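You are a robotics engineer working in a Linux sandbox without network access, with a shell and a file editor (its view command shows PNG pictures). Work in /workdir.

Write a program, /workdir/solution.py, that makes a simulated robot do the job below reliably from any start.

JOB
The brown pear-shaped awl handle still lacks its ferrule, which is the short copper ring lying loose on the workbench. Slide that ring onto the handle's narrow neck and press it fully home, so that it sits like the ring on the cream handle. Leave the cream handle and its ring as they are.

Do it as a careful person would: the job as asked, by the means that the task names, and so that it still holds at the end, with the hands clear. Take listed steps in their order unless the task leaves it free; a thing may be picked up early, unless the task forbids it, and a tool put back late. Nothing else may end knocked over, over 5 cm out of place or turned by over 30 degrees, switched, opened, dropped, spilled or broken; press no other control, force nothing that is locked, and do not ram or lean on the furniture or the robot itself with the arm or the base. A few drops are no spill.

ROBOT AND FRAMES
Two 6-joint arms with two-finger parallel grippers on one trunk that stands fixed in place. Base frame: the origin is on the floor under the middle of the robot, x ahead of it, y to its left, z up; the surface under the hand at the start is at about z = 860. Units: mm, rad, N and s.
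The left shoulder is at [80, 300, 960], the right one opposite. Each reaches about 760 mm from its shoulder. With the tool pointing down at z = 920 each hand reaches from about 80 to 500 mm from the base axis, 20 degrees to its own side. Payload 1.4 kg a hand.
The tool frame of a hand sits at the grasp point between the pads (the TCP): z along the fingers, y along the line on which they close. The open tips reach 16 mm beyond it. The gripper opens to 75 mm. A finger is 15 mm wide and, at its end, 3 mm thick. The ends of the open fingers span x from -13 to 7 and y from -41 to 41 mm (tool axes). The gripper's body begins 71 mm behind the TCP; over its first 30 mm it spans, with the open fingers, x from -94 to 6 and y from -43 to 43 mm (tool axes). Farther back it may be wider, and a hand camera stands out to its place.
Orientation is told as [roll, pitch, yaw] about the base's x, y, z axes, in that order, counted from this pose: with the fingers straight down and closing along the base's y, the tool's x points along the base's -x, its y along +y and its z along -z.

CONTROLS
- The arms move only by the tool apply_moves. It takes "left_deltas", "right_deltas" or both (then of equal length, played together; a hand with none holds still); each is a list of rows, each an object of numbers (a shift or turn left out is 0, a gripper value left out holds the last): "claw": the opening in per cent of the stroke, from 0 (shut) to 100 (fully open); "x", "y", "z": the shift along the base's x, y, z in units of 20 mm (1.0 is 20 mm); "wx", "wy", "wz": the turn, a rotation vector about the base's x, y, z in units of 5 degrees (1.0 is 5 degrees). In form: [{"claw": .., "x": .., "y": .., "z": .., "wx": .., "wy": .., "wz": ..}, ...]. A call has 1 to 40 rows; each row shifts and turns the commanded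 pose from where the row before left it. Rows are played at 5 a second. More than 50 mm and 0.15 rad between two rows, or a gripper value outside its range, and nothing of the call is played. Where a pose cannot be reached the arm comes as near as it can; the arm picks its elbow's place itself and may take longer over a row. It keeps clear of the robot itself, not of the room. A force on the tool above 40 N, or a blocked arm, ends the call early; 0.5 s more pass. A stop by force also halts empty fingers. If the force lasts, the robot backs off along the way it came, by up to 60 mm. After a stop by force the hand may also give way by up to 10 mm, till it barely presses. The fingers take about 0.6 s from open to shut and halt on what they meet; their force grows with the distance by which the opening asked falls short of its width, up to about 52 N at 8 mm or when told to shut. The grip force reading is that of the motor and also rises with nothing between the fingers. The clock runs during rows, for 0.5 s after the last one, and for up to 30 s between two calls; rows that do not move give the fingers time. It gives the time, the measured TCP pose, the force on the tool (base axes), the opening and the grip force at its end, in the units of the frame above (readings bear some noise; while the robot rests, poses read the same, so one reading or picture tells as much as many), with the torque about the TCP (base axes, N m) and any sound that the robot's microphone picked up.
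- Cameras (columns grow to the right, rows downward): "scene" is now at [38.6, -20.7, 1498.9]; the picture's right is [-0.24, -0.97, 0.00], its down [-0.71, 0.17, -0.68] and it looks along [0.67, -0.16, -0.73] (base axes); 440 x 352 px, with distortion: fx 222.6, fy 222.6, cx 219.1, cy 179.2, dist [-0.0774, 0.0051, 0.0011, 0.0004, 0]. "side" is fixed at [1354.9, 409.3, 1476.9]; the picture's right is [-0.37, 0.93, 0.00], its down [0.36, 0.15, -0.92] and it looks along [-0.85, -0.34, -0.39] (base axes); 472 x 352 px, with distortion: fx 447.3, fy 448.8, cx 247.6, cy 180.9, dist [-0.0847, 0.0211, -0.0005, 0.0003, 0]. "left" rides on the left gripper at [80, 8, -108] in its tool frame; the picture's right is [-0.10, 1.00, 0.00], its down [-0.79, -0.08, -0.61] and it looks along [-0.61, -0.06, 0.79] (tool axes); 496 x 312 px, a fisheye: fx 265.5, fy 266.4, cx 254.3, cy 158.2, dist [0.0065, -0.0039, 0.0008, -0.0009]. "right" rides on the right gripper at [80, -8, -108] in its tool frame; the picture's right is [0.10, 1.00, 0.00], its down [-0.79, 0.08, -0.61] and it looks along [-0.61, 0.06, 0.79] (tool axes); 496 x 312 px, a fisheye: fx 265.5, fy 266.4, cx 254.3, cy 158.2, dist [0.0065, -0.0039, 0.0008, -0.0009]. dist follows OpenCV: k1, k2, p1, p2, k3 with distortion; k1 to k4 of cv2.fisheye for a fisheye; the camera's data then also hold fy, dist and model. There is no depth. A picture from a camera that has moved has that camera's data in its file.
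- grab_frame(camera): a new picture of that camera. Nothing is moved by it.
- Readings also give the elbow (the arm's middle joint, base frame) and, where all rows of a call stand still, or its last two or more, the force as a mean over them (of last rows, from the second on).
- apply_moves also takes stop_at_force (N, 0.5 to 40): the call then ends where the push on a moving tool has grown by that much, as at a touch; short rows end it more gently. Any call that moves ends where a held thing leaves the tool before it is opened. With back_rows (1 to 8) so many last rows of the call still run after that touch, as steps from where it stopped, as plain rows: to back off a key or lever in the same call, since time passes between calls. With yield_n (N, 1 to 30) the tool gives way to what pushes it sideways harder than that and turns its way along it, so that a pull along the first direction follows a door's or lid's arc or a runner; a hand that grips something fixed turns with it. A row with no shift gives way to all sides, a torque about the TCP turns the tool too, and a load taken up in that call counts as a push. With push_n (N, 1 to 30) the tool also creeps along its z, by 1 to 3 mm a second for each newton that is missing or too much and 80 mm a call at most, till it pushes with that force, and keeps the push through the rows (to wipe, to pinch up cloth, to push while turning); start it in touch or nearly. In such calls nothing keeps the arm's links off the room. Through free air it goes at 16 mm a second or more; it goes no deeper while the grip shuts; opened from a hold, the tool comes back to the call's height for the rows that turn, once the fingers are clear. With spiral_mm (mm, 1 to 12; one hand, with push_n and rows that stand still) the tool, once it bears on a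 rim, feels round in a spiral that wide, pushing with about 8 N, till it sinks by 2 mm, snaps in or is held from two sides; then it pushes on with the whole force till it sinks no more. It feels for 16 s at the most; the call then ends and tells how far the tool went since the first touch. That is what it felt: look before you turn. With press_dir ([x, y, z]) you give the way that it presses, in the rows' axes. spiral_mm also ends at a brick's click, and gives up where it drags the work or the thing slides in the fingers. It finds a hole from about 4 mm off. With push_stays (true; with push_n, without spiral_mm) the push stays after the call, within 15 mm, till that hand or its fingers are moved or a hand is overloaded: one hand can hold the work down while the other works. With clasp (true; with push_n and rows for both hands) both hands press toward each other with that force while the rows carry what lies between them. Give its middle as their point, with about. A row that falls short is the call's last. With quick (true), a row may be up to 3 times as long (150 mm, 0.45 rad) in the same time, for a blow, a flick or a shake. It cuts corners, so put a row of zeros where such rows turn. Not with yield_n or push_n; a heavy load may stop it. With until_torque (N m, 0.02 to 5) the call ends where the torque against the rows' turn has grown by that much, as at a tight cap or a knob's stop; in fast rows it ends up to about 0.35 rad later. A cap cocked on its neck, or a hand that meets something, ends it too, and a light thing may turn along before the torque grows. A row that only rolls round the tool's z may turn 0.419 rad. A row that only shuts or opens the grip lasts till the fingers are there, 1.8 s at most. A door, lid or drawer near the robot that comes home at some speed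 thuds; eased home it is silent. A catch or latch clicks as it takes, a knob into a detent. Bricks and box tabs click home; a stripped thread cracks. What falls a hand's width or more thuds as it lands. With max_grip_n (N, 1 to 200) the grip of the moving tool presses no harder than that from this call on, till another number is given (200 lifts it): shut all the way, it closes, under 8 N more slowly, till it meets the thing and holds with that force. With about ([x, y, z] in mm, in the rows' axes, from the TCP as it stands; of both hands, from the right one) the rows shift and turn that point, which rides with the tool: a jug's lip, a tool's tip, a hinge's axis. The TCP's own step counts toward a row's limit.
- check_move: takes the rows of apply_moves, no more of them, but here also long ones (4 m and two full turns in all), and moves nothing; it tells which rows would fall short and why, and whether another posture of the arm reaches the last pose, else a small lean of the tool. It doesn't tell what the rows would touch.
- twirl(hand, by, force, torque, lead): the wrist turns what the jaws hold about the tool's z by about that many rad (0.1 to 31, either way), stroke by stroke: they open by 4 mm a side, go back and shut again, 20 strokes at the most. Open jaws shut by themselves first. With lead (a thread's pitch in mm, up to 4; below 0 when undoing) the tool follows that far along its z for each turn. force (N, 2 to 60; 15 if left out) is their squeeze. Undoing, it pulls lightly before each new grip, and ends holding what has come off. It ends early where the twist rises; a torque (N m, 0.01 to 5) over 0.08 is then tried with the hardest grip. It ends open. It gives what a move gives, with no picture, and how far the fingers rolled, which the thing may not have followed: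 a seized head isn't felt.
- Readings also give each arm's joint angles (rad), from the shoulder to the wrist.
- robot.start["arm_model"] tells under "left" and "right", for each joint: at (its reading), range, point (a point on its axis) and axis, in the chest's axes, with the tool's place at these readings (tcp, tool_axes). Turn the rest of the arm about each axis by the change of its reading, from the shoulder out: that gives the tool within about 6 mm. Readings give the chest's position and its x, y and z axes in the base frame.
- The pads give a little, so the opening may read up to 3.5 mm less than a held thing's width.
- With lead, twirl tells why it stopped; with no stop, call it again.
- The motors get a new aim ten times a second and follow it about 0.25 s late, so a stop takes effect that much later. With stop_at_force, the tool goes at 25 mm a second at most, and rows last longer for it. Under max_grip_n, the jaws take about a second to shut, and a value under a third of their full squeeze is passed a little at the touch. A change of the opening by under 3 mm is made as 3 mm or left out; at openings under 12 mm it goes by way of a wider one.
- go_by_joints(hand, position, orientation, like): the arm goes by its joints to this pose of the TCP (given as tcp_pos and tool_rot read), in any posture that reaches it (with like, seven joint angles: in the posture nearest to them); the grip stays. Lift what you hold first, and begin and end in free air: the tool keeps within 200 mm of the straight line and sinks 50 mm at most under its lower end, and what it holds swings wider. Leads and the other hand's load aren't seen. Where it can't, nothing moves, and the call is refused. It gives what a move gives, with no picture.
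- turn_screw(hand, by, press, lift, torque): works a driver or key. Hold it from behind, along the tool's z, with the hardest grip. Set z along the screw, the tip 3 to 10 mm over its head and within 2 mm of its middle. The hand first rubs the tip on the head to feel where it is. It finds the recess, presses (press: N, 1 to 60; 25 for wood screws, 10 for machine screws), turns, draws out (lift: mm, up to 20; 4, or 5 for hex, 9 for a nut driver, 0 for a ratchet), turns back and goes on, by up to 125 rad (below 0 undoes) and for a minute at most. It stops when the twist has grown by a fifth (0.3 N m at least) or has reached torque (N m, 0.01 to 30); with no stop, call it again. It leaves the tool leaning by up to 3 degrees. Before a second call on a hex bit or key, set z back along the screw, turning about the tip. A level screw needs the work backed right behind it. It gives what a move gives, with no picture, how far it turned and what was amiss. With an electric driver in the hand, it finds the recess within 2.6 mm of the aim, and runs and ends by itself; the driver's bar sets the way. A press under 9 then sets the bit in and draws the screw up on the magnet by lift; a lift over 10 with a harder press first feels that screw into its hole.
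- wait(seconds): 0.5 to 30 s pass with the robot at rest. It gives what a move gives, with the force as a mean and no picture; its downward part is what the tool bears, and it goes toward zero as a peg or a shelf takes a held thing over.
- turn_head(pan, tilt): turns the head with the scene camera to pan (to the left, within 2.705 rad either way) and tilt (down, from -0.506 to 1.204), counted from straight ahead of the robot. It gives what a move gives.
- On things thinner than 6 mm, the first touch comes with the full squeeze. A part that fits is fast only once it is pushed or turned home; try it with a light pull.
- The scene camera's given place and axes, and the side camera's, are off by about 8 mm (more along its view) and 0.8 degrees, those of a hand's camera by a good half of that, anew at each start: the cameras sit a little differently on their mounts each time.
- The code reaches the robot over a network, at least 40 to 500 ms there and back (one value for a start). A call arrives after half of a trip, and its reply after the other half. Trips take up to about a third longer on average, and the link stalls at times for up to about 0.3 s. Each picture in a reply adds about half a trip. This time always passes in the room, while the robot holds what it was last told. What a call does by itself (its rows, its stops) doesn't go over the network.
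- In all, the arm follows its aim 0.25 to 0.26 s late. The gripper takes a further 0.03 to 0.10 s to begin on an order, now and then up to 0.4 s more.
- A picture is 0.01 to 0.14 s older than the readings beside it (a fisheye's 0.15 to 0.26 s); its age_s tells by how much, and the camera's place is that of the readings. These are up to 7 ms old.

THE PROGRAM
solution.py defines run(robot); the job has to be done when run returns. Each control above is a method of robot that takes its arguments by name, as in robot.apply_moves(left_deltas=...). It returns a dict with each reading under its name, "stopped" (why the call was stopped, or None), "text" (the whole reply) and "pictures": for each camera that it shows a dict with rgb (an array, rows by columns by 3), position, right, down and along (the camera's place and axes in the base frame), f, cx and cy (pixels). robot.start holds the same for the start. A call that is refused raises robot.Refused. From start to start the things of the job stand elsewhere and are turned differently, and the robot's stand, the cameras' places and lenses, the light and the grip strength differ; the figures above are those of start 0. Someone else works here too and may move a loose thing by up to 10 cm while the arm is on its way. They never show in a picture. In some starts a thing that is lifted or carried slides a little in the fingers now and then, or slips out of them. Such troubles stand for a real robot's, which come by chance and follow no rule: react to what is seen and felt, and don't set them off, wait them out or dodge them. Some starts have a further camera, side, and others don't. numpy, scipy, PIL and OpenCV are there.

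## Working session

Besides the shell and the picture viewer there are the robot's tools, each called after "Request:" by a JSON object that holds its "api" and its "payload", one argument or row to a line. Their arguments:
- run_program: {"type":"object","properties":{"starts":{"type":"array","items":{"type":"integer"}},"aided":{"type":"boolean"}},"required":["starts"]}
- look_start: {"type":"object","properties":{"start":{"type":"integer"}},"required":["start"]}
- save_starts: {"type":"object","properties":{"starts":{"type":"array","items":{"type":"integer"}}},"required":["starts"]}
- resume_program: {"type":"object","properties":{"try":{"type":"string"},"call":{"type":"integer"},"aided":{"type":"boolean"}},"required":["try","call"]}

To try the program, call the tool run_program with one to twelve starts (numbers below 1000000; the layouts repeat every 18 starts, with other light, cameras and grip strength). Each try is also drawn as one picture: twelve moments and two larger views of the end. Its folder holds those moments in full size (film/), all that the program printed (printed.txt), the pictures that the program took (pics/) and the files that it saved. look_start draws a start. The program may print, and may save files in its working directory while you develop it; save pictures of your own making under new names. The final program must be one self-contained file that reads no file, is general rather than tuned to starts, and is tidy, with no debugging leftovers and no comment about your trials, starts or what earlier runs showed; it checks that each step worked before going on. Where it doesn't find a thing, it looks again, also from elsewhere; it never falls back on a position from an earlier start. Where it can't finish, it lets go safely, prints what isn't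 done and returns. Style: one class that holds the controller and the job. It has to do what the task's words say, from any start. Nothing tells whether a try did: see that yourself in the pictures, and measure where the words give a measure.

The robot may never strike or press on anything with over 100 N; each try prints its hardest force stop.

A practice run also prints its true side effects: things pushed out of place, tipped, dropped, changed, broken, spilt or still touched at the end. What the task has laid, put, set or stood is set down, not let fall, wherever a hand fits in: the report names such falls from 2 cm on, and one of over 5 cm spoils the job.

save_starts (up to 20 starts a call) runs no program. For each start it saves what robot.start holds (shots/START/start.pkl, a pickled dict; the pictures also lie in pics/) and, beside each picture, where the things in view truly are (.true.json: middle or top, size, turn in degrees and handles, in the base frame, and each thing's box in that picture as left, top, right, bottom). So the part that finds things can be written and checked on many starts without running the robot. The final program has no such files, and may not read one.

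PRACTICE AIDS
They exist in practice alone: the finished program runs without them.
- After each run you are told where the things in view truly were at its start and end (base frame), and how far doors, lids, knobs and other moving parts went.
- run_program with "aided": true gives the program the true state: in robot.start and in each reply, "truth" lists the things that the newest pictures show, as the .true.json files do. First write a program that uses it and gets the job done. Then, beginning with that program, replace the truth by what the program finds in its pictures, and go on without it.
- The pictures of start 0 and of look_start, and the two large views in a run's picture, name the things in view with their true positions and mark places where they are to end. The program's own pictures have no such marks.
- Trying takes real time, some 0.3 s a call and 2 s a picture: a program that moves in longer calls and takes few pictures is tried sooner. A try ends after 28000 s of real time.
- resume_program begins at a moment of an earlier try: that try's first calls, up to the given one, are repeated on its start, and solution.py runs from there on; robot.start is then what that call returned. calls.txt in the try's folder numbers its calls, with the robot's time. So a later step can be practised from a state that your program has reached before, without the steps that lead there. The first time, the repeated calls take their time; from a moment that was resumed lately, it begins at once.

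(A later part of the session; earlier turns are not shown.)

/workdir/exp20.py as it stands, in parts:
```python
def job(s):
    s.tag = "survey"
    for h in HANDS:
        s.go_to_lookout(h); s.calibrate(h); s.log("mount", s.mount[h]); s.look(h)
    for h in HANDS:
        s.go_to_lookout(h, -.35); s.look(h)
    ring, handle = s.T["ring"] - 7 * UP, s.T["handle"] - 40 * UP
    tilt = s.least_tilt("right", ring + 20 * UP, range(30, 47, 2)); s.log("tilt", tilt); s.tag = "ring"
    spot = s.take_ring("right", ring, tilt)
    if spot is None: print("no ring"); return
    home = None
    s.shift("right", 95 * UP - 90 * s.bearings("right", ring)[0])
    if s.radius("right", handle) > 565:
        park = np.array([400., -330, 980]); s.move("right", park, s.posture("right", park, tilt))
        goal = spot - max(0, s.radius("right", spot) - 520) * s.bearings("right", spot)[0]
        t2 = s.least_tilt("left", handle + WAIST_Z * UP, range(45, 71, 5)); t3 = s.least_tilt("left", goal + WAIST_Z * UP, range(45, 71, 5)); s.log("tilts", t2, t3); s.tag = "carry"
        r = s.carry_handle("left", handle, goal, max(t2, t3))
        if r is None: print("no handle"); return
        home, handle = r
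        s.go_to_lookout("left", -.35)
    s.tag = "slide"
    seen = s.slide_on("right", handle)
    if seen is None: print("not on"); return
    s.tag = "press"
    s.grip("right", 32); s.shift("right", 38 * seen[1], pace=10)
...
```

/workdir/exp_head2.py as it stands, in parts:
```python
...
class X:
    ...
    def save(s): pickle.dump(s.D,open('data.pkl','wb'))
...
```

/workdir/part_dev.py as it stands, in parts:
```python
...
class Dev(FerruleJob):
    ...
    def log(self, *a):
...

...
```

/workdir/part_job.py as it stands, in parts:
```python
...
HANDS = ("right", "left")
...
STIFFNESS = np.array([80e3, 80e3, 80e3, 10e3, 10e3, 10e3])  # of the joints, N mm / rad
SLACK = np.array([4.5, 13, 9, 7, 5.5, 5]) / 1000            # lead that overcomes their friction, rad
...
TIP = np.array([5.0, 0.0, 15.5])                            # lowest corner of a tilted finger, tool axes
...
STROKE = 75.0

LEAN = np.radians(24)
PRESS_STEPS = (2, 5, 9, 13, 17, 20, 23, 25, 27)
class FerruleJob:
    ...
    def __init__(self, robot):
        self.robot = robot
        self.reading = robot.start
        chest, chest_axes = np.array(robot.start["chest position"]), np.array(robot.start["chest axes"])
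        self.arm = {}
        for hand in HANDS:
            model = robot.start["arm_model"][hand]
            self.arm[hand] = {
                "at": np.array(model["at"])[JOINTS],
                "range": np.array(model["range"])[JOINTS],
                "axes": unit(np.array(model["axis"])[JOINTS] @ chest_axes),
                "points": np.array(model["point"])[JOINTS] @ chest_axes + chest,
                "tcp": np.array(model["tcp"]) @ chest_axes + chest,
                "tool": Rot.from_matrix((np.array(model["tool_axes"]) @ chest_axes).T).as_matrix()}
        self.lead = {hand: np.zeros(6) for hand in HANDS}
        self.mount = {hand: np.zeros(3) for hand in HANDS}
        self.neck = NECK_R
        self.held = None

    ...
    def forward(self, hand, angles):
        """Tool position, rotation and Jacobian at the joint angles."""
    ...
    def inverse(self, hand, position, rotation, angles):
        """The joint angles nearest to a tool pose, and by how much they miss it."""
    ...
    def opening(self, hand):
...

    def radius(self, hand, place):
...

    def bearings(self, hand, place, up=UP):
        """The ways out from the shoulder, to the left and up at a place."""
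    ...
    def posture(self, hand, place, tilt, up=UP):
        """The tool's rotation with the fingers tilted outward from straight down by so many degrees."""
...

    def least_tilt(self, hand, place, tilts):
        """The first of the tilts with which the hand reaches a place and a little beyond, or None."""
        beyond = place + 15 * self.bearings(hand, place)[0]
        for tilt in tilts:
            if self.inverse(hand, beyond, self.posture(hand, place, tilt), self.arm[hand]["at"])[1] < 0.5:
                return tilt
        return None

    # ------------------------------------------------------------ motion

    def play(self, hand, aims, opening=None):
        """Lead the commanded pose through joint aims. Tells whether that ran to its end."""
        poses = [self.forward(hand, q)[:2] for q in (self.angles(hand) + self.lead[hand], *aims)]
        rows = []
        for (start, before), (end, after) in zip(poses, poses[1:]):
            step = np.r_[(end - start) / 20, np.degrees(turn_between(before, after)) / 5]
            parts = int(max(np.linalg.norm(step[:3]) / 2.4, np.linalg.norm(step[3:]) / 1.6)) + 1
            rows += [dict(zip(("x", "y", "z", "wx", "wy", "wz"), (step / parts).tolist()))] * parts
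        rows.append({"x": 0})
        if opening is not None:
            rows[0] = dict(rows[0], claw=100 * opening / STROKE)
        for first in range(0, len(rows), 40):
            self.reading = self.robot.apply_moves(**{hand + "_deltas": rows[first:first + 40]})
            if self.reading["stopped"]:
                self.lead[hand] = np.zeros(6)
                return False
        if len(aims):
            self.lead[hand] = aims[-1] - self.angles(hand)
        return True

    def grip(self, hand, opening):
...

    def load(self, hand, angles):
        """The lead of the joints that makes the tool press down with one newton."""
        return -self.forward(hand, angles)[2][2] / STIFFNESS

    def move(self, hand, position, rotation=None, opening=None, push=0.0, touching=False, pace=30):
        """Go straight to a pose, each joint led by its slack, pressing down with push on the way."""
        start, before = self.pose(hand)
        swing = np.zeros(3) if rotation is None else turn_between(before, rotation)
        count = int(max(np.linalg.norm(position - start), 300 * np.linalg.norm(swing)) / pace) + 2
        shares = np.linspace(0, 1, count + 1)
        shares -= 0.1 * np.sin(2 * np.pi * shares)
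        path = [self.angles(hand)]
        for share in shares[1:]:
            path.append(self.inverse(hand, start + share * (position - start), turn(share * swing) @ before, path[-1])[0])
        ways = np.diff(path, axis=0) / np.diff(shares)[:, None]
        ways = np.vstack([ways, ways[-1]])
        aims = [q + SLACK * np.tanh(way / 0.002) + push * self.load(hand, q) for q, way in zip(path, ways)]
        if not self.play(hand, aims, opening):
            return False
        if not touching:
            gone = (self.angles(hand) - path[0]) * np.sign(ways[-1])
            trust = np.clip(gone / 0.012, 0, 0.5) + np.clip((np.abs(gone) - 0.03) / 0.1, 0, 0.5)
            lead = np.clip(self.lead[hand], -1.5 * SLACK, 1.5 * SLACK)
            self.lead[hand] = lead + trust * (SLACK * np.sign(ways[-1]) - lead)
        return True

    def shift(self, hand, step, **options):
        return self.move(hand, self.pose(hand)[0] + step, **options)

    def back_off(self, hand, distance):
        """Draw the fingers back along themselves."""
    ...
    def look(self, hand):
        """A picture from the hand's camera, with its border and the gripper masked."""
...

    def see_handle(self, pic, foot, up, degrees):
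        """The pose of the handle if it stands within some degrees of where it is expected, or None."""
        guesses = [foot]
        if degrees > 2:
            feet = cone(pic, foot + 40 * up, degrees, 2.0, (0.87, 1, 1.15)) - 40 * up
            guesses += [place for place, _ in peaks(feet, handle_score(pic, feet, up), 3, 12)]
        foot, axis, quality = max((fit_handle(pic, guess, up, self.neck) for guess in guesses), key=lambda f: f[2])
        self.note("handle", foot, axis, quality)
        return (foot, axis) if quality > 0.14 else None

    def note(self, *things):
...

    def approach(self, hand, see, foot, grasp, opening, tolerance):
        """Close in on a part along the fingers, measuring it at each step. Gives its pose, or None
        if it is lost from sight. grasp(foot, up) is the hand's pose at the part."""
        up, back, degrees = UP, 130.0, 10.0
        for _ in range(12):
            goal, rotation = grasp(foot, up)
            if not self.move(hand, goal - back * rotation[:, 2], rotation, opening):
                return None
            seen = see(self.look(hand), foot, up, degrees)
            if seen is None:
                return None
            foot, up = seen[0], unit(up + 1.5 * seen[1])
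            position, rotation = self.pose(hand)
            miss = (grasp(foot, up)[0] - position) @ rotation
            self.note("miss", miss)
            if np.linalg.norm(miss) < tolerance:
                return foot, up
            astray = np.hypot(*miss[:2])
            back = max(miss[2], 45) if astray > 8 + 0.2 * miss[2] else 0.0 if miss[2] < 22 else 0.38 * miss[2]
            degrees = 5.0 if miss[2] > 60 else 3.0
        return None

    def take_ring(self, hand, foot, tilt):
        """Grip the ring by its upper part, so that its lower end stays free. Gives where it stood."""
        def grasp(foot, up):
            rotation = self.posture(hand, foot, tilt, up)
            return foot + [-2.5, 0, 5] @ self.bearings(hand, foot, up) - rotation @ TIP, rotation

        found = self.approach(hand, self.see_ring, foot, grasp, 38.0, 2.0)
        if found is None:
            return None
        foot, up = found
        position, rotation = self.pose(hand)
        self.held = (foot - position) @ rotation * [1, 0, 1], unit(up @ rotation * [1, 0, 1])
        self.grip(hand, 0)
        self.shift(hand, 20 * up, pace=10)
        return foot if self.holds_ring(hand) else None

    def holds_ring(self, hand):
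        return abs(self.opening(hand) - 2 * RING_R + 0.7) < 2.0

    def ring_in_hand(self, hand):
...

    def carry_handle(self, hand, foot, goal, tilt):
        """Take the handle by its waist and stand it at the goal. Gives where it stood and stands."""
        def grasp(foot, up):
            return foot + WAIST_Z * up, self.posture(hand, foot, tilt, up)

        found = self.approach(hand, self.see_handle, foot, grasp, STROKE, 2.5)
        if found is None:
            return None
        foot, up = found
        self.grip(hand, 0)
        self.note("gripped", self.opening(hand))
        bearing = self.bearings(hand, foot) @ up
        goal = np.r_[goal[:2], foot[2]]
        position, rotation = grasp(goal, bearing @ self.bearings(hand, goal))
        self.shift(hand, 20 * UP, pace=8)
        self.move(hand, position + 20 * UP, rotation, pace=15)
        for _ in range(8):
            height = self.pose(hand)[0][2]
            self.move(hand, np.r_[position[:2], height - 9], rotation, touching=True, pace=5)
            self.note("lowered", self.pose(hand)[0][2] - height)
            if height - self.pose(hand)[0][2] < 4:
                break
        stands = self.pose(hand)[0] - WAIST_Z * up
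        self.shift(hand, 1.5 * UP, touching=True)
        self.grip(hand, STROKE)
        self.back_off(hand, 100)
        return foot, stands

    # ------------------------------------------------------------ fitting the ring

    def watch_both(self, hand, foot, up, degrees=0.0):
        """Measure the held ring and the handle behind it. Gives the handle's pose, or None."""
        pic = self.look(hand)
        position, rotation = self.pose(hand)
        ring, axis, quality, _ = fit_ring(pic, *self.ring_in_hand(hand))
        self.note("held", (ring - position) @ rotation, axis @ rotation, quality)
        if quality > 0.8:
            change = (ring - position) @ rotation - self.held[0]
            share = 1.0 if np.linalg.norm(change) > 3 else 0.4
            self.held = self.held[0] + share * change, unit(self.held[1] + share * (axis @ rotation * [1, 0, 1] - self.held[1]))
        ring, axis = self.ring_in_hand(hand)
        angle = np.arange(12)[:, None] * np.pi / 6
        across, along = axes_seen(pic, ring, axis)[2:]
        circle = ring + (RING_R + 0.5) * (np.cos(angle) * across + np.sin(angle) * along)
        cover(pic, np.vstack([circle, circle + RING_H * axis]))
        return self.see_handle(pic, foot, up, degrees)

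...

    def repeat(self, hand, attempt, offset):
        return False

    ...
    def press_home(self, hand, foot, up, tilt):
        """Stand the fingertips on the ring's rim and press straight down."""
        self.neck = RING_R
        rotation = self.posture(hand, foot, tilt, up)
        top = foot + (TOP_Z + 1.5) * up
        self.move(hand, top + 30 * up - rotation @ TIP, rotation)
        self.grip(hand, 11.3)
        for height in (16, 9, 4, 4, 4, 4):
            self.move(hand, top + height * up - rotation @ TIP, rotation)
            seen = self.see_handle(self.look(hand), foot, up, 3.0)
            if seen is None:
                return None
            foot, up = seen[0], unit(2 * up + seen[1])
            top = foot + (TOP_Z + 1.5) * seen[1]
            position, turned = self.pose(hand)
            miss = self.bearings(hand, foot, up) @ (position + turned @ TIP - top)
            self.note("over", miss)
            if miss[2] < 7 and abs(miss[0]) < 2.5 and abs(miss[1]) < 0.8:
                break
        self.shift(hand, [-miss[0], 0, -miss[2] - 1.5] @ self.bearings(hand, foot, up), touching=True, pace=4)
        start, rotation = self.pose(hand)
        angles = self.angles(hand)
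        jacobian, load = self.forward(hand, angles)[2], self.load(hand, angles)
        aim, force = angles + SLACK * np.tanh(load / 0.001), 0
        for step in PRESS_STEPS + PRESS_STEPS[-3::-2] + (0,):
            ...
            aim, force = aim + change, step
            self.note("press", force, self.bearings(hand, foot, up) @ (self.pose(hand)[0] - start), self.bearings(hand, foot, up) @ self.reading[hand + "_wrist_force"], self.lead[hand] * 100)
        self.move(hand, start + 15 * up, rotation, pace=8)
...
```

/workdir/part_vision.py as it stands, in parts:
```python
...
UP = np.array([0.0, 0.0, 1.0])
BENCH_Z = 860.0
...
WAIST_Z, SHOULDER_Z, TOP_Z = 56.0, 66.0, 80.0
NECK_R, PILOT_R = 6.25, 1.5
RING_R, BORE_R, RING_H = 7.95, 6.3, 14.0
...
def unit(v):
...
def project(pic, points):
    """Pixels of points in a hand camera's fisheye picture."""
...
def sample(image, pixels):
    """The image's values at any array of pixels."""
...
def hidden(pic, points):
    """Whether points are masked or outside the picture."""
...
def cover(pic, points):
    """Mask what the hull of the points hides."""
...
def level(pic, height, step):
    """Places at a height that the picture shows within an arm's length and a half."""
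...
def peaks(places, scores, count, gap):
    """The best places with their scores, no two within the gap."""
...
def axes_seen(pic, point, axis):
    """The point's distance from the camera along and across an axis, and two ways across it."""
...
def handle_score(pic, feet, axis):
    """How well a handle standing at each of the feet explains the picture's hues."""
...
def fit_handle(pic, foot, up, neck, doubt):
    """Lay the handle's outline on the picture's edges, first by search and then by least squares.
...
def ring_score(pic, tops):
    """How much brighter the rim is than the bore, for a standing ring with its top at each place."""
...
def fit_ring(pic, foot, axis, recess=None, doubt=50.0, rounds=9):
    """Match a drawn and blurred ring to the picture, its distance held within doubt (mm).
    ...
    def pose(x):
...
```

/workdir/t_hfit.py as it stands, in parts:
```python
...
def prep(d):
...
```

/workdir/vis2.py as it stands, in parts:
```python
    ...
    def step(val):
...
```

```bash
cd /workdir; python - <<'E'
s=open('part_job.py').read()
def sub(a,b,new):
    global s
    i=s.index(a);j=s.index(b,i);s=s[:i]+new+s[j:]
s=s.replace('''        self.lead = {hand: np.zeros(6) for hand in HANDS}
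''','''        self.aim = {hand: self.angles(hand) for hand in HANDS}  # the command, as joint angles
        self.doubt = {hand: 1.0 for hand in HANDS}              # its variance, beside that of one move
''')
sub('    def least_tilt','    # ------------------------------------------------------------ motion','''    def least_tilt(self, hand, place, tilts, up=UP, spare=20):
        """The first of the tilts with which the hand reaches a place with some to spare, or None."""
        beyond = place + spare * self.bearings(hand, place)[0]
        for tilt in tilts:
            if self.inverse(hand, beyond, self.posture(hand, place, tilt, up), self.arm[hand]["at"])[1] < 0.5:
                return tilt
        return None

''')
s=s.replace("for q in (self.angles(hand) + self.lead[hand], *aims)]","for q in (self.aim[hand], *aims)]")
s=s.replace('''                self.lead[hand] = np.zeros(6)
                return False
        if len(aims):
            self.lead[hand] = aims[-1] - self.angles(hand)
''','''                self.aim[hand], self.doubt[hand] = self.angles(hand), 10.0
                return False
        self.aim[hand] = aims[-1]
''')
sub('        if not touching:\n','    def shift','''        self.doubt[hand] += 0.01 + np.linalg.norm(position - start) / 600
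        if not touching:
            now = self.angles(hand)
            moved = (np.abs(ways[-1]) > 0.004) & (np.abs(now - path[0]) > 0.002)
            self.doubt[hand] /= 1 + self.doubt[hand]
            self.aim[hand] = self.aim[hand] - self.doubt[hand] * moved * (path[-1] - now)
        return True

''')
s=s.replace('''    def load(self, hand, angles):
        """The lead of the joints that makes the tool press down with one newton."""
        return -self.forward(hand, angles)[2][2] / STIFFNESS''','''    def load(self, hand, angles, up=UP):
        """The lead of the joints that makes the tool press down with one newton."""
        return -up @ self.forward(hand, angles)[2][:3] / STIFFNESS''')
s=s.replace('''    def see_handle(self, pic, foot, up, degrees):''','''    def see_handle(self, pic, foot, up, degrees, doubt=4.0):''').replace("fit_handle(pic, guess, up, self.neck)","fit_handle(pic, guess, up, self.neck, doubt)")
sub('    def approach','    def holds_ring','''    def approach(self, hand, see, foot, grasp, opening, tolerance):
        """Close in on a part along the fingers, measuring it at each step. Gives its pose, or None
        if it is lost from sight. grasp(foot, up) is the hand's pose at the part."""
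        up, back, degrees = UP, 130.0, 10.0
        for k in range(14):
            goal, rotation = grasp(foot, up)
            if not self.move(hand, goal - back * rotation[:, 2], rotation, opening):
                return None
            seen = see(self.look(hand), foot, up, degrees)
            if seen is None:
                return None
            foot, up = seen[0], unit(min(k, 2) * up + seen[1])
            position, rotation = self.pose(hand)
            miss = grasp(foot, up)[0] - position
            self.note("miss", self.bearings(hand, foot, up) @ miss)
            if np.linalg.norm(self.bearings(hand, foot, up) @ miss / tolerance) < 1 + 0.04 * k:
                return foot, up
            astray, ahead = np.hypot(*(miss @ rotation)[:2]), miss @ rotation[:, 2]
            back = max(ahead, 45) if astray > 8 + 0.2 * ahead else 0.0 if ahead < 22 else 0.36 * ahead
            degrees = 5.0 if ahead > 60 else 3.0
        return None

    def take_ring(self, hand, foot):
        """Grip the ring by its upper part, so that its lower end stays free. Gives where it stood."""
        def grasp(foot, up):
            tilt = self.least_tilt(hand, foot + 20 * up, range(30, 46), up, 10) or 46
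            rotation = self.posture(hand, foot, tilt, up)
            return foot + [-2.5, 0, 5] @ self.bearings(hand, foot, up) - rotation @ TIP, rotation

        found = self.approach(hand, self.see_ring, foot, grasp, 38.0, [2.5, 2.5, 1.6])
        if found is None:
            return None
        foot, up = found
        position, rotation = self.pose(hand)
        self.held = (foot - position) @ rotation * [1, 0, 1], unit(up @ rotation * [1, 0, 1])
        self.plumb[hand] = self.bearings(hand, foot) @ up
        self.grip(hand, 0)
        self.shift(hand, 20 * up, pace=10)
        return foot if self.holds_ring(hand) else None

''')
s=s.replace("        self.neck = NECK_R\n","        self.plumb = {hand: UP for hand in HANDS}               # the vertical as read, in bearings\n        self.neck = NECK_R\n")
sub('    def carry_handle','    # ------------------------------------------------------------ fitting the ring','''    def carry_handle(self, hand, foot, goal):
        """Take the handle by its waist and stand it at the goal. Gives where it stood and stands."""
        farthest = max(foot, goal, key=lambda place: self.radius(hand, place)) * [1, 1, 0] + (BENCH_Z + TOP_Z) * UP
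        tilt = self.least_tilt(hand, farthest, range(48, 68, 2), spare=30) or 68

        def grasp(foot, up):
            out = self.bearings(hand, foot)[0]
            return foot + WAIST_Z * up, self.posture(hand, foot, tilt, unit(up - (up @ out) * out))

        found = self.approach(hand, self.see_handle, foot, grasp, STROKE, [4, 2, 2.5])
        if found is None:
            return None
        foot, up = found
        self.grip(hand, 0)
        self.note("gripped", self.opening(hand))
        start, rotation = self.pose(hand)
        rotation = self.bearings(hand, goal).T @ self.bearings(hand, foot) @ rotation
        position = np.r_[goal[:2], start[2]]
        self.shift(hand, 20 * UP, pace=8)
        self.move(hand, position + 20 * UP, rotation, pace=15)
        for _ in range(8):
            height = self.pose(hand)[0][2]
            self.move(hand, np.r_[position[:2], height - 9], rotation, touching=True, pace=5)
            self.note("lowered", self.pose(hand)[0][2] - height)
            if height - self.pose(hand)[0][2] < 3.5:
                break
        stands = self.pose(hand)[0] - WAIST_Z * UP
        self.shift(hand, 1.0 * UP, touching=True)
        self.grip(hand, STROKE)
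        self.back_off(hand, 100)
        return start - WAIST_Z * UP, stands

''')
sub('    def watch_both','    def repeat','''    def watch_both(self, hand, foot, up, degrees=0.0, doubt=0.5):
        """Measure the held ring and the handle behind it. Gives the handle's pose, or None."""
        pic = self.look(hand)
        position, rotation = self.pose(hand)
        ring, axis, quality, _ = fit_ring(pic, *self.ring_in_hand(hand), doubt=0.05)
        self.note("held", (ring - position) @ rotation, axis @ rotation, quality)
        if quality > 0.7:
            change = (ring - position) @ rotation - self.held[0]
            share = 0.4 if np.linalg.norm(change) < 2.5 or quality < 0.85 else 1.0
            self.held = (self.held[0] + change * [share, 0.2, share],
                         unit(self.held[1] + share * (axis @ rotation * [1, 0, 1] - self.held[1])))
        ring, axis = self.ring_in_hand(hand)
        angle = np.arange(12)[:, None] * np.pi / 6
        across, along = axes_seen(pic, ring, axis)[2:]
        circle = ring + (RING_R + 0.3) * (np.cos(angle) * across + np.sin(angle) * along)
        cover(pic, np.vstack([circle, circle + RING_H * axis]))
        return self.see_handle(pic, foot, up, degrees, doubt)

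    def slide_on(self, hand, foot):
        """Hook the leaning ring's low edge on the neck, then right it so that it drops on.
        Gives the handle's pose once the ring is on the neck, or None."""
        up = self.plumb[hand] @ self.bearings(hand, foot)
        top = foot + TOP_Z * up

        def bring(offset, lean, **options):
            tilt = np.degrees(np.arctan2(-self.held[1][0], -self.held[1][2])) + lean
            rotation = self.posture(hand, top, tilt, up)
            self.move(hand, top + offset @ self.bearings(hand, top, up) - rotation @ self.held[0], rotation, **options)

        def measure(degrees=0.0, doubt=0.5):
            """The ring's offset from the neck's end, and where that end is."""
            seen = self.watch_both(hand, top - TOP_Z * up, up, degrees, doubt) if self.holds_ring(hand) else None
            if seen is None:
                raise LookupError
            end = seen[0] + TOP_Z * seen[1]
            return self.bearings(hand, end, up) @ (self.ring_in_hand(hand)[0] - end), end

        try:
            bring([-70, 0, 45], 0)
            top = measure(12.0)[1]
            bring([-30, 0, 12], LEAN)
            top = measure(4.0)[1]
            for attempt in range(12):
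                for k in range(5):
                    bring([-8, 0, 2.6], LEAN, pace=10)
                    offset, top = measure()
                    self.note("at", offset)
                    if np.all(np.abs(offset - [-8, 0, 2.6]) < [3, 1.3, 1.6]):
                        break
                    if k < 4:
                        bring([-14, -offset[1], 4], LEAN, pace=10)
                bring([4, 0, 0.3], LEAN, touching=True, pace=4)
                offset = measure(doubt=2.0)[0]
                self.note("swept", offset)
                if offset[2] < 2.6:
                    angles = self.angles(hand)
                    load = self.load(hand, angles, up)
                    self.play(hand, [angles + SLACK * np.tanh(load / 0.001) + k * load for k in (0.5, 1.0, 1.5)])
                    bring([0, 0, -3], 0, push=1.5, touching=True, pace=15)
                    offset, end = measure(3.0, 2.0)
                    self.note("righted", offset)
                    if offset[2] < -5 and not self.repeat(hand, attempt, offset):
                        return end - TOP_Z * up, up
                self.shift(hand, (8 - offset[2]) * up, touching=True, pace=8)
                bring([-16, 0, 6], LEAN, pace=15)
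                top = measure(3.0)[1]
        except LookupError:
            pass
        return None

''')
s=s.replace("LEAN = np.radians(24)","LEAN = 26")
s=s.replace("self.see_handle(self.look(hand), foot, up, 3.0)","self.see_handle(self.look(hand), foot, up, 3.0, 0.5)").replace("""            foot, up = seen[0], unit(2 * up + seen[1])
            top = foot + (TOP_Z + 1.5) * seen[1]""","""            top = seen[0] + (TOP_Z + 1.5) * seen[1]
            foot = top - (TOP_Z + 1.5) * up""").replace("self.forward(hand, angles)[2], self.load(hand, angles)","self.forward(hand, angles)[2], self.load(hand, angles, up)").replace("self.lead[hand] * 100","(self.aim[hand] - self.angles(hand)) * 100")
open('part_job.py','w').write(s)
s=open('exp20.py').read()
s=s.replace('''    tilt = s.least_tilt("right", ring + 20 * UP, range(30, 47, 2)); s.log("tilt", tilt); s.tag = "ring"
''','''    s.tag = "ring"
''').replace('ring, tilt)','ring)').replace("park, tilt)","park, 30)")
s=s.replace('''        t2 = s.least_tilt("left", handle + WAIST_Z * UP, range(45, 71, 5)); t3 = s.least_tilt("left", goal + WAIST_Z * UP, range(45, 71, 5)); s.log("tilts", t2, t3); s.tag = "carry"''','        s.tag = "carry"').replace(", max(t2, t3))",")")
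open('exp20.py','w').write(s)
E
cat part_vision.py part_job.py part_dev.py exp20.py > solution.py
cat > t_glob2.py <<'E'
from t_hfit import *
import time
for f in sorted(glob.glob(sys.argv[1])):
    D=pickle.load(open(f,'rb'))
    for d in [x for x in D if x['tag'].startswith('survey')][1:]:
        if d['n'] in(3,7): continue
        p=prep(d);t=time.time();T=d['T']['handle']-40*UP;C=level(p,900,2.5)-40*UP;C=C[~hidden(p,C+30*UP)];o=[]
        for c,sc in peaks(C,handle_score(p,C,UP),5,40):
            a,b,q=fit_handle(p,c,UP,NECK_R,2.);col=sample(p['image'],project(p,a+np.linspace(15,45,5)[:,None]*b)).mean(0)
            o.append((q,'%s s%.3f q%.2f sat%.2f'%(np.round(a-T).astype(int),sc,q,1-col[2]/col[0])))
        print(f[9:-9],d['cam'][0],'H',*[x[1] for x in sorted(o)[::-1][:3]],sep=' | ')
        T=d['T']['ring']+7*UP;C=level(p,874,.7);C=C[~hidden(p,C)];o=[]
        for c,sc in peaks(C,ring_score(p,C),3,30):
            a,b,q,_=fit_ring(p,c-14*UP,UP,rounds=5);o.append('%s s%.2f q%.2f'%(np.round(a+14*b-T).astype(int),sc,q))
        print('        R',*o,round(time.time()-t,1),sep=' | ')
E
python t_glob2.py 'runs/019_*/data.pkl'
```

```text
start19 | r | H | [-254  193    1] s0.017 q0.20 sat-0.01 | [ 111 -229   -7] s0.009 q0.09 sat0.85 | [ 352 -399   -2] s0.059 q0.09 sat0.51
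        R | [26 16 12] s0.97 q0.96 | [-150  299   31] s0.30 q0.95 | [ -21 -251   43] s0.21 q0.84 | 0.7
start19 | l | H | [-27  17  -6] s0.095 q0.24 sat0.62 | [  85 -175    4] s0.054 q0.17 sat0.44 | [  33 -130    8] s0.068 q0.13 sat0.49
        R | [-11  13 -23] s0.53 q0.84 | [ 10 374  47] s0.43 q0.86 | [ 59 395  50] s0.25 q0.83 | 0.6
start19 | r | H | [33 18 -5] s0.054 q0.39 sat0.72 | [ 323 -398    4] s0.074 q0.15 sat0.53 | [  82 -821    6] s0.026 q0.11 sat0.84
        R | [22  0  2] s0.88 q0.96 | [  25 -473  -39] s0.49 q0.93 | [  -4 -461   53] s0.38 q0.84 | 0.5
start19 | l | H | [-29  14 -11] s0.106 q0.31 sat0.64 | [  37 -129    0] s0.066 q0.22 sat0.51 | [  73 -166    9] s0.071 q0.17 sat0.46
        R | [-70 239 -26] s0.69 q0.85 | [ 16 448  46] s0.42 q0.86 | [-23  17 -13] s0.41 q0.85 | 0.5
start21 | r | H | [ 9 -9 -7] s0.086 q0.30 sat0.69 | [-120  -52   -8] s0.034 q0.14 sat-0.03 | [-118  -15   -7] s0.054 q0.07 sat0.26
        R | [ -1 -15 -17] s0.52 q0.84 | [-199  150   44] s0.43 q0.86 | [ -37 -411    7] s0.37 q0.96 | 0.5
start21 | l | H | [-16   3  -1] s0.116 q0.32 sat0.57 | [ 419 -153   -8] s0.064 q0.20 sat0.41 | [221 177   0] s0.030 q0.10 sat0.58
        R | [-16   0 -13] s0.21 q0.91 | [110 485  34] s0.15 q0.91 | [ 76 103  25] s0.15 q0.92 | 0.6
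start21 | r | H | [ 485 -208  -14] s0.020 q0.19 sat0.54 | [ 439 -223    7] s0.072 q0.16 sat0.53 | [ 453 -503   -1] s0.030 q0.14 sat0.61
        R | [ 13  -7 -14] s0.53 q0.89 | [ -39 -454   24] s0.46 q0.96 | [ -15 -513   -3] s0.46 q0.97 | 0.5
start21 | l | H | [-17   2   2] s0.113 q0.33 sat0.53 | [238 187  -5] s0.100 q0.16 sat0.55 | [213 -78   5] s0.060 q0.14 sat0.46
        R | [-22 467  28] s0.14 q0.91 | [ 73 470  35] s0.14 q0.86 | [250 591   8] s0.14 q0.89 | 0.5
start7 | r | H | [-8  2 -7] s0.030 q0.31 sat0.67 | [311 -55   0] s0.101 q0.28 sat0.51 | [332 -47 -12] s0.052 q0.26 sat0.51
        R | [  0  10 -23] s1.10 q0.99 | [ 172 -297   37] s0.21 q0.84 | [ 344 -269   16] s0.19 q0.89 | 0.6
start7 | l | H | [-1  1  4] s0.115 q0.35 sat0.57 | [338 -70   7] s0.075 q0.26 sat0.36 | [140 105  -4] s0.070 q0.18 sat0.37
        R | [-1 -4 -7] s0.63 q0.89 | [157 308  10] s0.31 q0.81 | [214 350  55] s0.23 q0.85 | 0.7
start7 | r | H | [-10   4  -3] s0.045 q0.28 sat0.64 | [ 352 -355    0] s0.029 q0.10 sat0.56 | [305 -59   0] s0.057 q0.00 sat0.49
        R | [ -4  17 -17] s0.91 q0.99 | [ 126 -488   16] s0.36 q0.95 | [ 213 -531  -28] s0.35 q0.93 | 0.4
start7 | l | H | [-6 10  0] s0.112 q0.32 sat0.56 | [125 311  -3] s0.093 q0.17 sat0.48 | [222 309  -7] s0.070 q0.10 sat0.55
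        R | [ -7   2 -12] s0.63 q0.90 | [156  22  52] s0.25 q0.89 | [129 457  60] s0.20 q0.60 | 0.5
```

Request:
{"api": "run_program", "payload": {
  "starts": [7,19,21],
  "aided": true
}}

```text
start 7: the program ran to its end; ended at 246 s after 200 calls; force stops 0; side effects: ferrule is still touched; picture: runs/021_start7/film.png
truly, at the start (base frame, mm): walnut awl handle middle [470.0, 42.0, 900.0], turned 167.0 degrees; caliper slider middle [606.0, -291.0, 864.0], slid to -0.0 (shut 0.0, open 120.0); sliding caliper middle [614.0, -230.0, 863.0], turned 90.0 degrees; copper ferrule middle [430.0, -50.0, 867.0], turned -90.0 degrees; half-inch copper pipe middle [665.0, -245.0, 868.0], turned -89.0 degrees; speed dial middle [582.0, 544.0, 967.0], turned to 0.0 degrees (shut 0.0, open 270.0); spindle gouge middle [761.0, 287.0, 877.0], turned -1.0 degrees; pencil middle [650.0, -80.0, 864.0], turned -5.0 degrees; steel awl shaft middle [719.0, -220.0, 862.0], turned 0.0 degrees; maple blank middle [650.0, 70.0, 880.0], turned 2.0 degrees; lathe switch middle [587.0, 592.0, 965.0], turned to -16.0 degrees (shut -16.0, open 16.0); parting tool middle [761.0, 219.0, 877.0], turned 1.0 degrees; roughing gouge middle [761.0, 355.0, 877.0], turned 2.0 degrees; steel awl shaft middle [770.0, -220.0, 862.0], turned -175.0 degrees; cherry blank middle [655.0, -5.0, 880.0], turned -3.0 degrees; round-nose scraper middle [761.0, 151.0, 877.0], turned -2.0 degrees
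truly, at the end (base frame, mm): walnut awl handle middle [472.0, 45.0, 900.0], turned 168.0 degrees; copper ferrule middle [457.0, 32.0, 954.0], turned -80.0 degrees; maple blank middle [650.0, 70.0, 880.0], turned 2.0 degrees; cherry blank middle [655.0, -5.0, 880.0], turned -3.0 degrees; pencil middle [650.0, -80.0, 864.0], turned -5.0 degrees; speed dial middle [582.0, 544.0, 967.0], turned to 0.0 degrees (shut 0.0, open 270.0); sliding caliper middle [614.0, -230.0, 863.0], turned 90.0 degrees; spindle gouge middle [761.0, 287.0, 877.0], turned -1.0 degrees; lathe switch middle [587.0, 592.0, 965.0], turned to -16.0 degrees (shut -16.0, open 16.0); round-nose scraper middle [761.0, 151.0, 877.0], turned -2.0 degrees; parting tool middle [761.0, 219.0, 877.0], turned 1.0 degrees; half-inch copper pipe middle [665.0, -245.0, 868.0], turned -89.0 degrees; copper ferrule middle [810.0, -10.0, 933.0], turned -90.0 degrees; caliper slider middle [606.0, -291.0, 864.0], slid to -0.0 (shut 0.0, open 120.0); maple awl handle middle [810.0, -10.0, 900.0], turned -90.0 degrees; steel awl shaft middle [719.0, -220.0, 862.0], turned 0.0 degrees
truly, parts that move: caliper slider slides from 0 (shut) to 120 (open) mm: -0 at the start, -0 to -0 on the way, -0 at the end; speed dial turns from 0 (shut) to 270 (open) degrees: 0 at the start, 0 to 0 on the way, 0 at the end; lathe switch turns from -16 (shut) to 16 (open) degrees: -16 at the start, -16 to -16 on the way, -16 at the end
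not on

start 19: the program ran to its end; ended at 300 s after 196 calls; force stops 0; side effects: walnut awl handle was pushed out of place; ferrule is still touched; picture: runs/021_start19/film.png
truly, at the start (base frame, mm): walnut awl handle middle [639.0, 102.0, 900.0], turned -87.0 degrees; caliper slider middle [505.0, -351.0, 864.0], slid to -0.0 (shut 0.0, open 120.0); sliding caliper middle [554.0, -314.0, 863.0], turned 45.0 degrees; half-inch copper pipe middle [580.0, -361.0, 868.0], turned -134.0 degrees; steel awl shaft middle [636.0, -381.0, 862.0], turned -45.0 degrees; copper ferrule middle [552.0, -57.0, 867.0], turned -135.0 degrees; pencil middle [686.0, -233.0, 864.0], turned -50.0 degrees; steel awl shaft middle [672.0, -417.0, 862.0], turned 140.0 degrees; paint brush middle [583.0, -548.0, 868.0], turned -45.0 degrees; cherry blank middle [742.0, -184.0, 880.0], turned -48.0 degrees; wooden mallet middle [781.0, -477.0, 890.0], turned -135.0 degrees; maple blank middle [792.0, -127.0, 880.0], turned -43.0 degrees
truly, at the end (base frame, mm): walnut awl handle middle [525.0, -68.0, 900.0], turned -106.0 degrees; copper ferrule middle [510.0, -76.0, 950.0], turned -132.0 degrees; pencil middle [686.0, -233.0, 864.0], turned -50.0 degrees; sliding caliper middle [554.0, -314.0, 863.0], turned 45.0 degrees; cherry blank middle [742.0, -184.0, 880.0], turned -48.0 degrees; caliper slider middle [505.0, -351.0, 864.0], slid to -0.0 (shut 0.0, open 120.0); maple blank middle [792.0, -127.0, 880.0], turned -43.0 degrees; half-inch copper pipe middle [580.0, -361.0, 868.0], turned -134.0 degrees; steel awl shaft middle [636.0, -381.0, 862.0], turned -45.0 degrees; copper ferrule middle [849.0, -297.0, 933.0], turned -135.0 degrees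; maple awl handle middle [849.0, -297.0, 900.0], turned -135.0 degrees; round-nose scraper middle [927.0, -148.0, 877.0], turned -47.0 degrees
truly, parts that move: caliper slider slides from 0 (shut) to 120 (open) mm: -0 at the start, -0 to -0 on the way, -0 at the end
not on

start 21: the program ran to its end; ended at 37 s after 32 calls; force stops 0; side effects: none; picture: runs/021_start21/film.png
truly, at the start (base frame, mm): walnut awl handle middle [514.0, 151.0, 900.0], turned -40.0 degrees; copper ferrule middle [630.0, -50.0, 867.0], turned -90.0 degrees; caliper slider middle [806.0, -291.0, 864.0], slid to -0.0 (shut 0.0, open 120.0); sliding caliper middle [814.0, -230.0, 863.0], turned 90.0 degrees
truly, at the end (base frame, mm): walnut awl handle middle [514.0, 151.0, 900.0], turned -40.0 degrees; copper ferrule middle [630.0, -50.0, 867.0], turned -90.0 degrees; cherry blank middle [855.0, -5.0, 880.0], turned -3.0 degrees; pencil middle [850.0, -80.0, 864.0], turned -5.0 degrees; maple blank middle [850.0, 70.0, 880.0], turned 2.0 degrees; sliding caliper middle [814.0, -230.0, 863.0], turned 90.0 degrees; half-inch copper pipe middle [865.0, -245.0, 868.0], turned -89.0 degrees; caliper slider middle [806.0, -291.0, 864.0], slid to -0.0 (shut 0.0, open 120.0); steel awl shaft middle [919.0, -220.0, 862.0], turned 0.0 degrees; maple awl handle middle [1010.0, -10.0, 900.0], turned -90.0 degrees; copper ferrule middle [1010.0, -10.0, 933.0], turned -90.0 degrees; round-nose scraper middle [961.0, 151.0, 877.0], turned -2.0 degrees; parting tool middle [961.0, 219.0, 877.0], turned 1.0 degrees; spindle gouge middle [961.0, 287.0, 877.0], turned -1.0 degrees; speed dial middle [782.0, 544.0, 967.0], turned to 0.0 degrees (shut 0.0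, open 270.0)
truly, parts that move: caliper slider slides from 0 (shut) to 120 (open) mm: -0 at the start, -0 to -0 on the way, -0 at the end; speed dial turns from 0 (shut) to 270 (open) degrees: 0 at the start, 0 to 0 on the way, 0 at the end
no ring
```

```bash
cd /workdir; for s in 7 19; do echo == $s; grep -E "^[0-9]+ (at|swept|righted|STOP)" runs/021_start$s/log.txt | cut -c1-110 | head -36; done; echo; tail -n +13 runs/021_start21/log.txt | cut -c1-120 | tail -24
```

```text
== 7
31 at [-12.6   3.9   0.2] true [-14.  -7.   0.] [470.  42. 900.] 0
34 at [-5.7 -3.2  1.9] true [-6. -9.  1.] [470.  42. 900.] 0
37 at [-9.7  2.5  0. ] true [-12.  -7.  -1.] [470.  42. 900.] 0
40 at [-9.1 -2.9 -0.1] true [ -8. -10.   0.] [470.  42. 900.] 0
43 at [-7.1  3.8  1.6] true [-12.  -6.   1.] [470.  42. 900.] 0
45 swept [ 3.4 -0.7 -0.8] true [-2. -3. -1.] [471.  43. 900.] 2
48 righted [ 0.5  0.1 -1.6] true [ 0. -1. -1.] [472.  43. 901.] 3
53 at [-5.4  1.9  2.3] true [-9. -5.  2.] [470.  42. 900.] 0
56 at [-8.1  0.6  2.2] true [-10.  -7.   2.] [470.  42. 900.] 0
58 swept [ 3.6  0.3 -1. ] true [-3. -1. -2.] [472.  43. 901.] 2
61 righted [ 3.5  0.  -2.4] true [ 1.  0. -1.] [472.  45. 901.] 4
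66 at [-7.1  0.8  1.5] true [-10.  -7.   1.] [470.  42. 900.] 0
68 swept [ 2.8  0.1 -2.4] true [-3. -2. -2.] [471.  43. 900.] 1
71 righted [ 2.3 -0.1 -2.3] true [-1.  0. -1.] [472.  44. 901.] 3
76 at [-8.4 -0.7  3.8] true [-12. -11.   3.] [471.  43. 900.] 0
78 swept [ 1.6  0.3 -1.9] true [-4. -3. -2.] [471.  43. 900.] 0
81 righted [ 0.6 -0.1 -1.7] true [-1.  0.  0.] [471.  44. 900.] 2
86 at [-8.6  1.6  3.2] true [-12.  -8.   3.] [471.  43. 900.] 0
89 at [-7.3 -0.1  0.2] true [-11.  -8.   0.] [471.  43. 900.] 0
92 at [-11.1   0.6  -0.6] true [-14. -10.  -1.] [471.  43. 900.] 0
95 at [-6.9  0.5  1.6] true [-11.  -8.   2.] [471.  43. 900.] 0
97 swept [ 4.5  0.6 -0.9] true [-3. -2. -1.] [471.  44. 900.] 1
100 righted [ 0.8 -0.2 -1.5] true [-1.  0. -1.] [472.  45. 901.] 3
105 at [-7.9  1.1  1.7] true [-11.  -7.   1.] [471.  43. 900.] 0
107 swept [ 4.   0.4 -0.8] true [-3. -1. -2.] [472.  45. 901.] 3
110 righted [ 2.3  0.1 -2.1] true [ 0.  0. -1.] [472.  45. 901.] 3
115 at [-12.5   0.3   2.2] true [-14. -10.   2.] [471.  43. 900.] 0
118 at [-5.6  1.7  3. ] true [-11.  -6.   3.] [471.  43. 900.] 0
121 at [-11.3   0.1  -0.6] true [-14. -10.   0.] [471.  43. 900.] 0
124 at [-9.9  0.3 -0.1] true [-12.  -9.   0.] [471.  43. 900.] 0
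127 at [-8.2  1.1  1.6] true [-11.  -7.   2.] [471.  43. 900.] 0
129 swept [6.5 0.6 0.3] true [-3. -1. -1.] [472.  45. 901.] 3
132 righted [ 1.4  0.  -1.9] true [-1.  0. -1.] [472.  46. 901.] 3
137 at [-3.   1.7  2.9] true [-9. -5.  3.] [471.  44. 900.] 0
140 at [-10.7  -0.5  -0.4] true [-12. -10.   0.] [471.  44. 900.] 0
143 at [-7.6  2.9  0.2] true [-13.  -7.   0.] [471.  44. 900.] 0
== 19
48 at [-9.4 -0.6  4.8] true [-9. -5.  3.] [523. -67. 900.] 0
51 at [-7.9 -0.2  0.4] true [-9. -5. -2.] [523. -67. 900.] 0
54 at [-7.8 -0.8  2.6] true [-8. -6.  0.] [523. -67. 900.] 0
56 swept [ 1.3 -0.5  0. ] true [ 0. -1. -2.] [526. -66. 901.] 5
59 righted [-7.9 -2.7  2.6] true [-5. -6.  1.] [523. -67. 900.] 0
64 at [-8.  -0.5  3.6] true [-8. -5.  2.] [523. -67. 900.] 0
66 swept [ 0.4 -0.5  1.3] true [ 1.  0. -1.] [526. -66. 901.] 5
69 righted [-3.6  0.4  1.4] true [-2. -3.  0.] [522. -70. 901.] 4
74 at [-7.  -0.1  3.3] true [-8. -4.  1.] [523. -67. 900.] 0
76 swept [ 1.  -0.5  0.6] true [ 0.  0. -1.] [527. -66. 901.] 5
79 righted [-4.3 -0.   1.9] true [-3. -2.  0.] [522. -70. 901.] 4
84 at [-7.2 -1.9  2.6] true [-6. -6.  1.] [523. -67. 900.] 0
87 at [-6.9 -1.8  1.4] true [-7. -6.  0.] [523. -67. 900.] 0
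90 at [-6.6 -1.7  2.7] true [-6. -6.  1.] [523. -67. 900.] 0
93 at [-6.8 -0.3  3.4] true [-7. -5.  1.] [523. -67. 900.] 0
95 swept [ 2.1 -0.4 -0.8] true [ 0. -1. -2.] [527. -66. 901.] 5
98 righted [-3.5  0.3  1.6] true [-2. -3.  0.] [522. -70. 901.] 4
103 at [-7.5  0.4  2. ] true [-8. -4.  0.] [523. -68. 900.] 0
105 swept [-0.5 -0.4  0.8] true [ 0. -1. -1.] [526. -66. 901.] 4
108 righted [-9.1 -3.   1.7] true [-6. -6.  0.] [524. -68. 900.] 0
113 at [-7.5 -0.8  2.6] true [-8. -5.  1.] [524. -68. 900.] 0
115 swept [ 0.9 -0.6  1.1] true [ 0. -1. -1.] [527. -66. 901.] 5
118 righted [-3.7  0.   1.6] true [-2. -4.  0.] [523. -70. 901.] 4
123 at [-6.2 -1.1  3.9] true [-6. -4.  2.] [524. -68. 900.] 0
125 swept [ 0.6 -0.4 -0. ] true [ 0. -1. -2.] [527. -66. 901.] 5
128 righted [-3.9  0.3  1.8] true [-2. -3.  0.] [522. -70. 901.] 4
133 at [-7.7 -1.3  3.2] true [-8. -6.  1.] [524. -68. 900.] 0
136 at [-7.6 -2.2  1.9] true [-7. -6.  0.] [524. -68. 900.] 0
139 at [-8.2 -0.5  1.2] true [-9. -5. -1.] [524. -68. 900.] 0
141 swept [-0.7 -1.3  1.2] true [ 0. -2. -1.] [527. -66. 901.] 5
144 righted [-8.3 -2.7  2.6] true [-5. -5.  1.] [524. -68. 900.] 0
149 at [-7.6 -0.5  4.1] true [-7. -4.  2.] [524. -68. 900.] 0
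151 swept [ 1.1 -0.4  0.9] true [ 0. -1. -1.] [528. -66. 901.] 5
154 righted [-4.   0.2  1.7] true [-2. -3.  0.] [523. -70. 901.] 4
159 at [-7.7 -0.7  2.9] true [-7. -5.  1.] [524. -68. 900.] 0
161 swept [ 1.9 -0.2 -0.3] true [ 0. -1. -2.] [528. -66. 901.] 5

16 miss [ 45.5  -2.  -37.2]
17    mv right [ 30.9  -1.3 -23. ] err [ 0.  -0.1 -0.2] [-0.3  0.   0.2]
18 ring [664.  -35.4 842.5] [-1.1 -1.1] 0.92 0.79 true [630. -50. 867.] 0
18 miss [ 39.2   4.2 -20.4]
19    mv right [ 7.   4.  10.8] err [-1.5 -1.2 -5.6] [-0.   0.6  0.1]
20 ring [665.5 -29.3 841.1] [ 2.6 -2.7] 0.93 0.74 true [630. -50. 867.] 0
20 miss [ 37.9   5.3 -27.1]
21    mv right [ 25.6   6.1 -15.8] err [-0.3  0.7  1.7] [-0.1 -0.3  0.2]
22 ring [691.1 -12.9 838.7] [-1.  -3.6] 0.95 0.83 true [630. -50. 867.] 0
22 miss [ 41.7   3.2 -16.2]
23    mv right [ 9.3  2.7 15.2] err [ 0.5  0.2 -0.9] [-0.  -0.  -0.1]
24 ring [663.2 -28.1 840.4] [ 0.4 -2.8] 0.94 0.52 true [630. -50. 867.] 0
24 miss [ -0.   -2.5 -28.6]
25    mv right [-32.4  -2.6   2.4] err [-0.5 -0.6 -3.8] [-0.   0.2 -0. ]
26 ring [657.  -39.6 844.5] [ 5.4 -1.2] 0.95 0.65 true [630. -50. 867.] 0
26 miss [ 23.8  -6.8 -22. ]
27    mv right [ 15.1  -6.2 -14.5] err [ 1.1 -1.2 -0.2] [-0.1  0.1 -0.1]
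28 ring [667.7 -30.2 844.9] [ 2.6 -3.5] 0.93 0.57 true [630. -50. 867.] 0
28 miss [20.8  5.  -7.7]
29    mv right [20.5  5.7 -7.8] err [3.3 0.3 9.2] [-0.  -1.   0.2]
30 ring [678.1 -15.7 842.3] [-0.5 -3.9] 0.94 0.76 true [630. -50. 867.] 0
30 miss [ 11.9   7.9 -12.5]
31    mv right [ 11.8   8.7 -12. ] err [-5.3  0.2 -6.5] [ 0.   1.2 -0. ]
32 ring [665.5 -21.2 838.4] [1.7 1.5] 0.54 0.06 true [630. -50. 867.] 0
```

```bash
cd /workdir; sed -n 9,14p runs/021_start21/log.txt | cut -c1-120; python vw.py runs/021_start21 14:32:1 75 10; cp pics/a.png pics/b.png; python vw.py runs/021_start7 45,48,58,61,68,71,78,81,97,100 40 10; cp pics/a.png pics/c.png;python vw.py runs/021_start19 54,56,59,66,69,76,79,95,98,105 40 10; python -c "
from PIL import Image;import numpy as np
im=np.vstack([np.array(Image.open('pics/%s.png'%k)) for k in 'bca']);Image.fromarray(im).resize((1600,480)).save('pics/a.png')"
```

```text
13    mv right [ 97.6 190.  -98.1] err [0.1 1.4 3.1] [ 0.5 -0.4  0.2]
14 ring [630.7 -50.9 845.8] [ 1.4 -1.7] 0.93 0.93 true [630. -50. 867.] 0
14 miss [  83.2   -7.3 -117.1]
15    mv right [ 50.6  -4.7 -77.2] err [-3.8 -0.4 -1. ] [-0.2  0.8 -0.2]
16 ring [640.8 -50.  847.1] [3.5 0.3] 0.92 1.03 true [630. -50. 867.] 0
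16 miss [ 45.5  -2.  -37.2]
```

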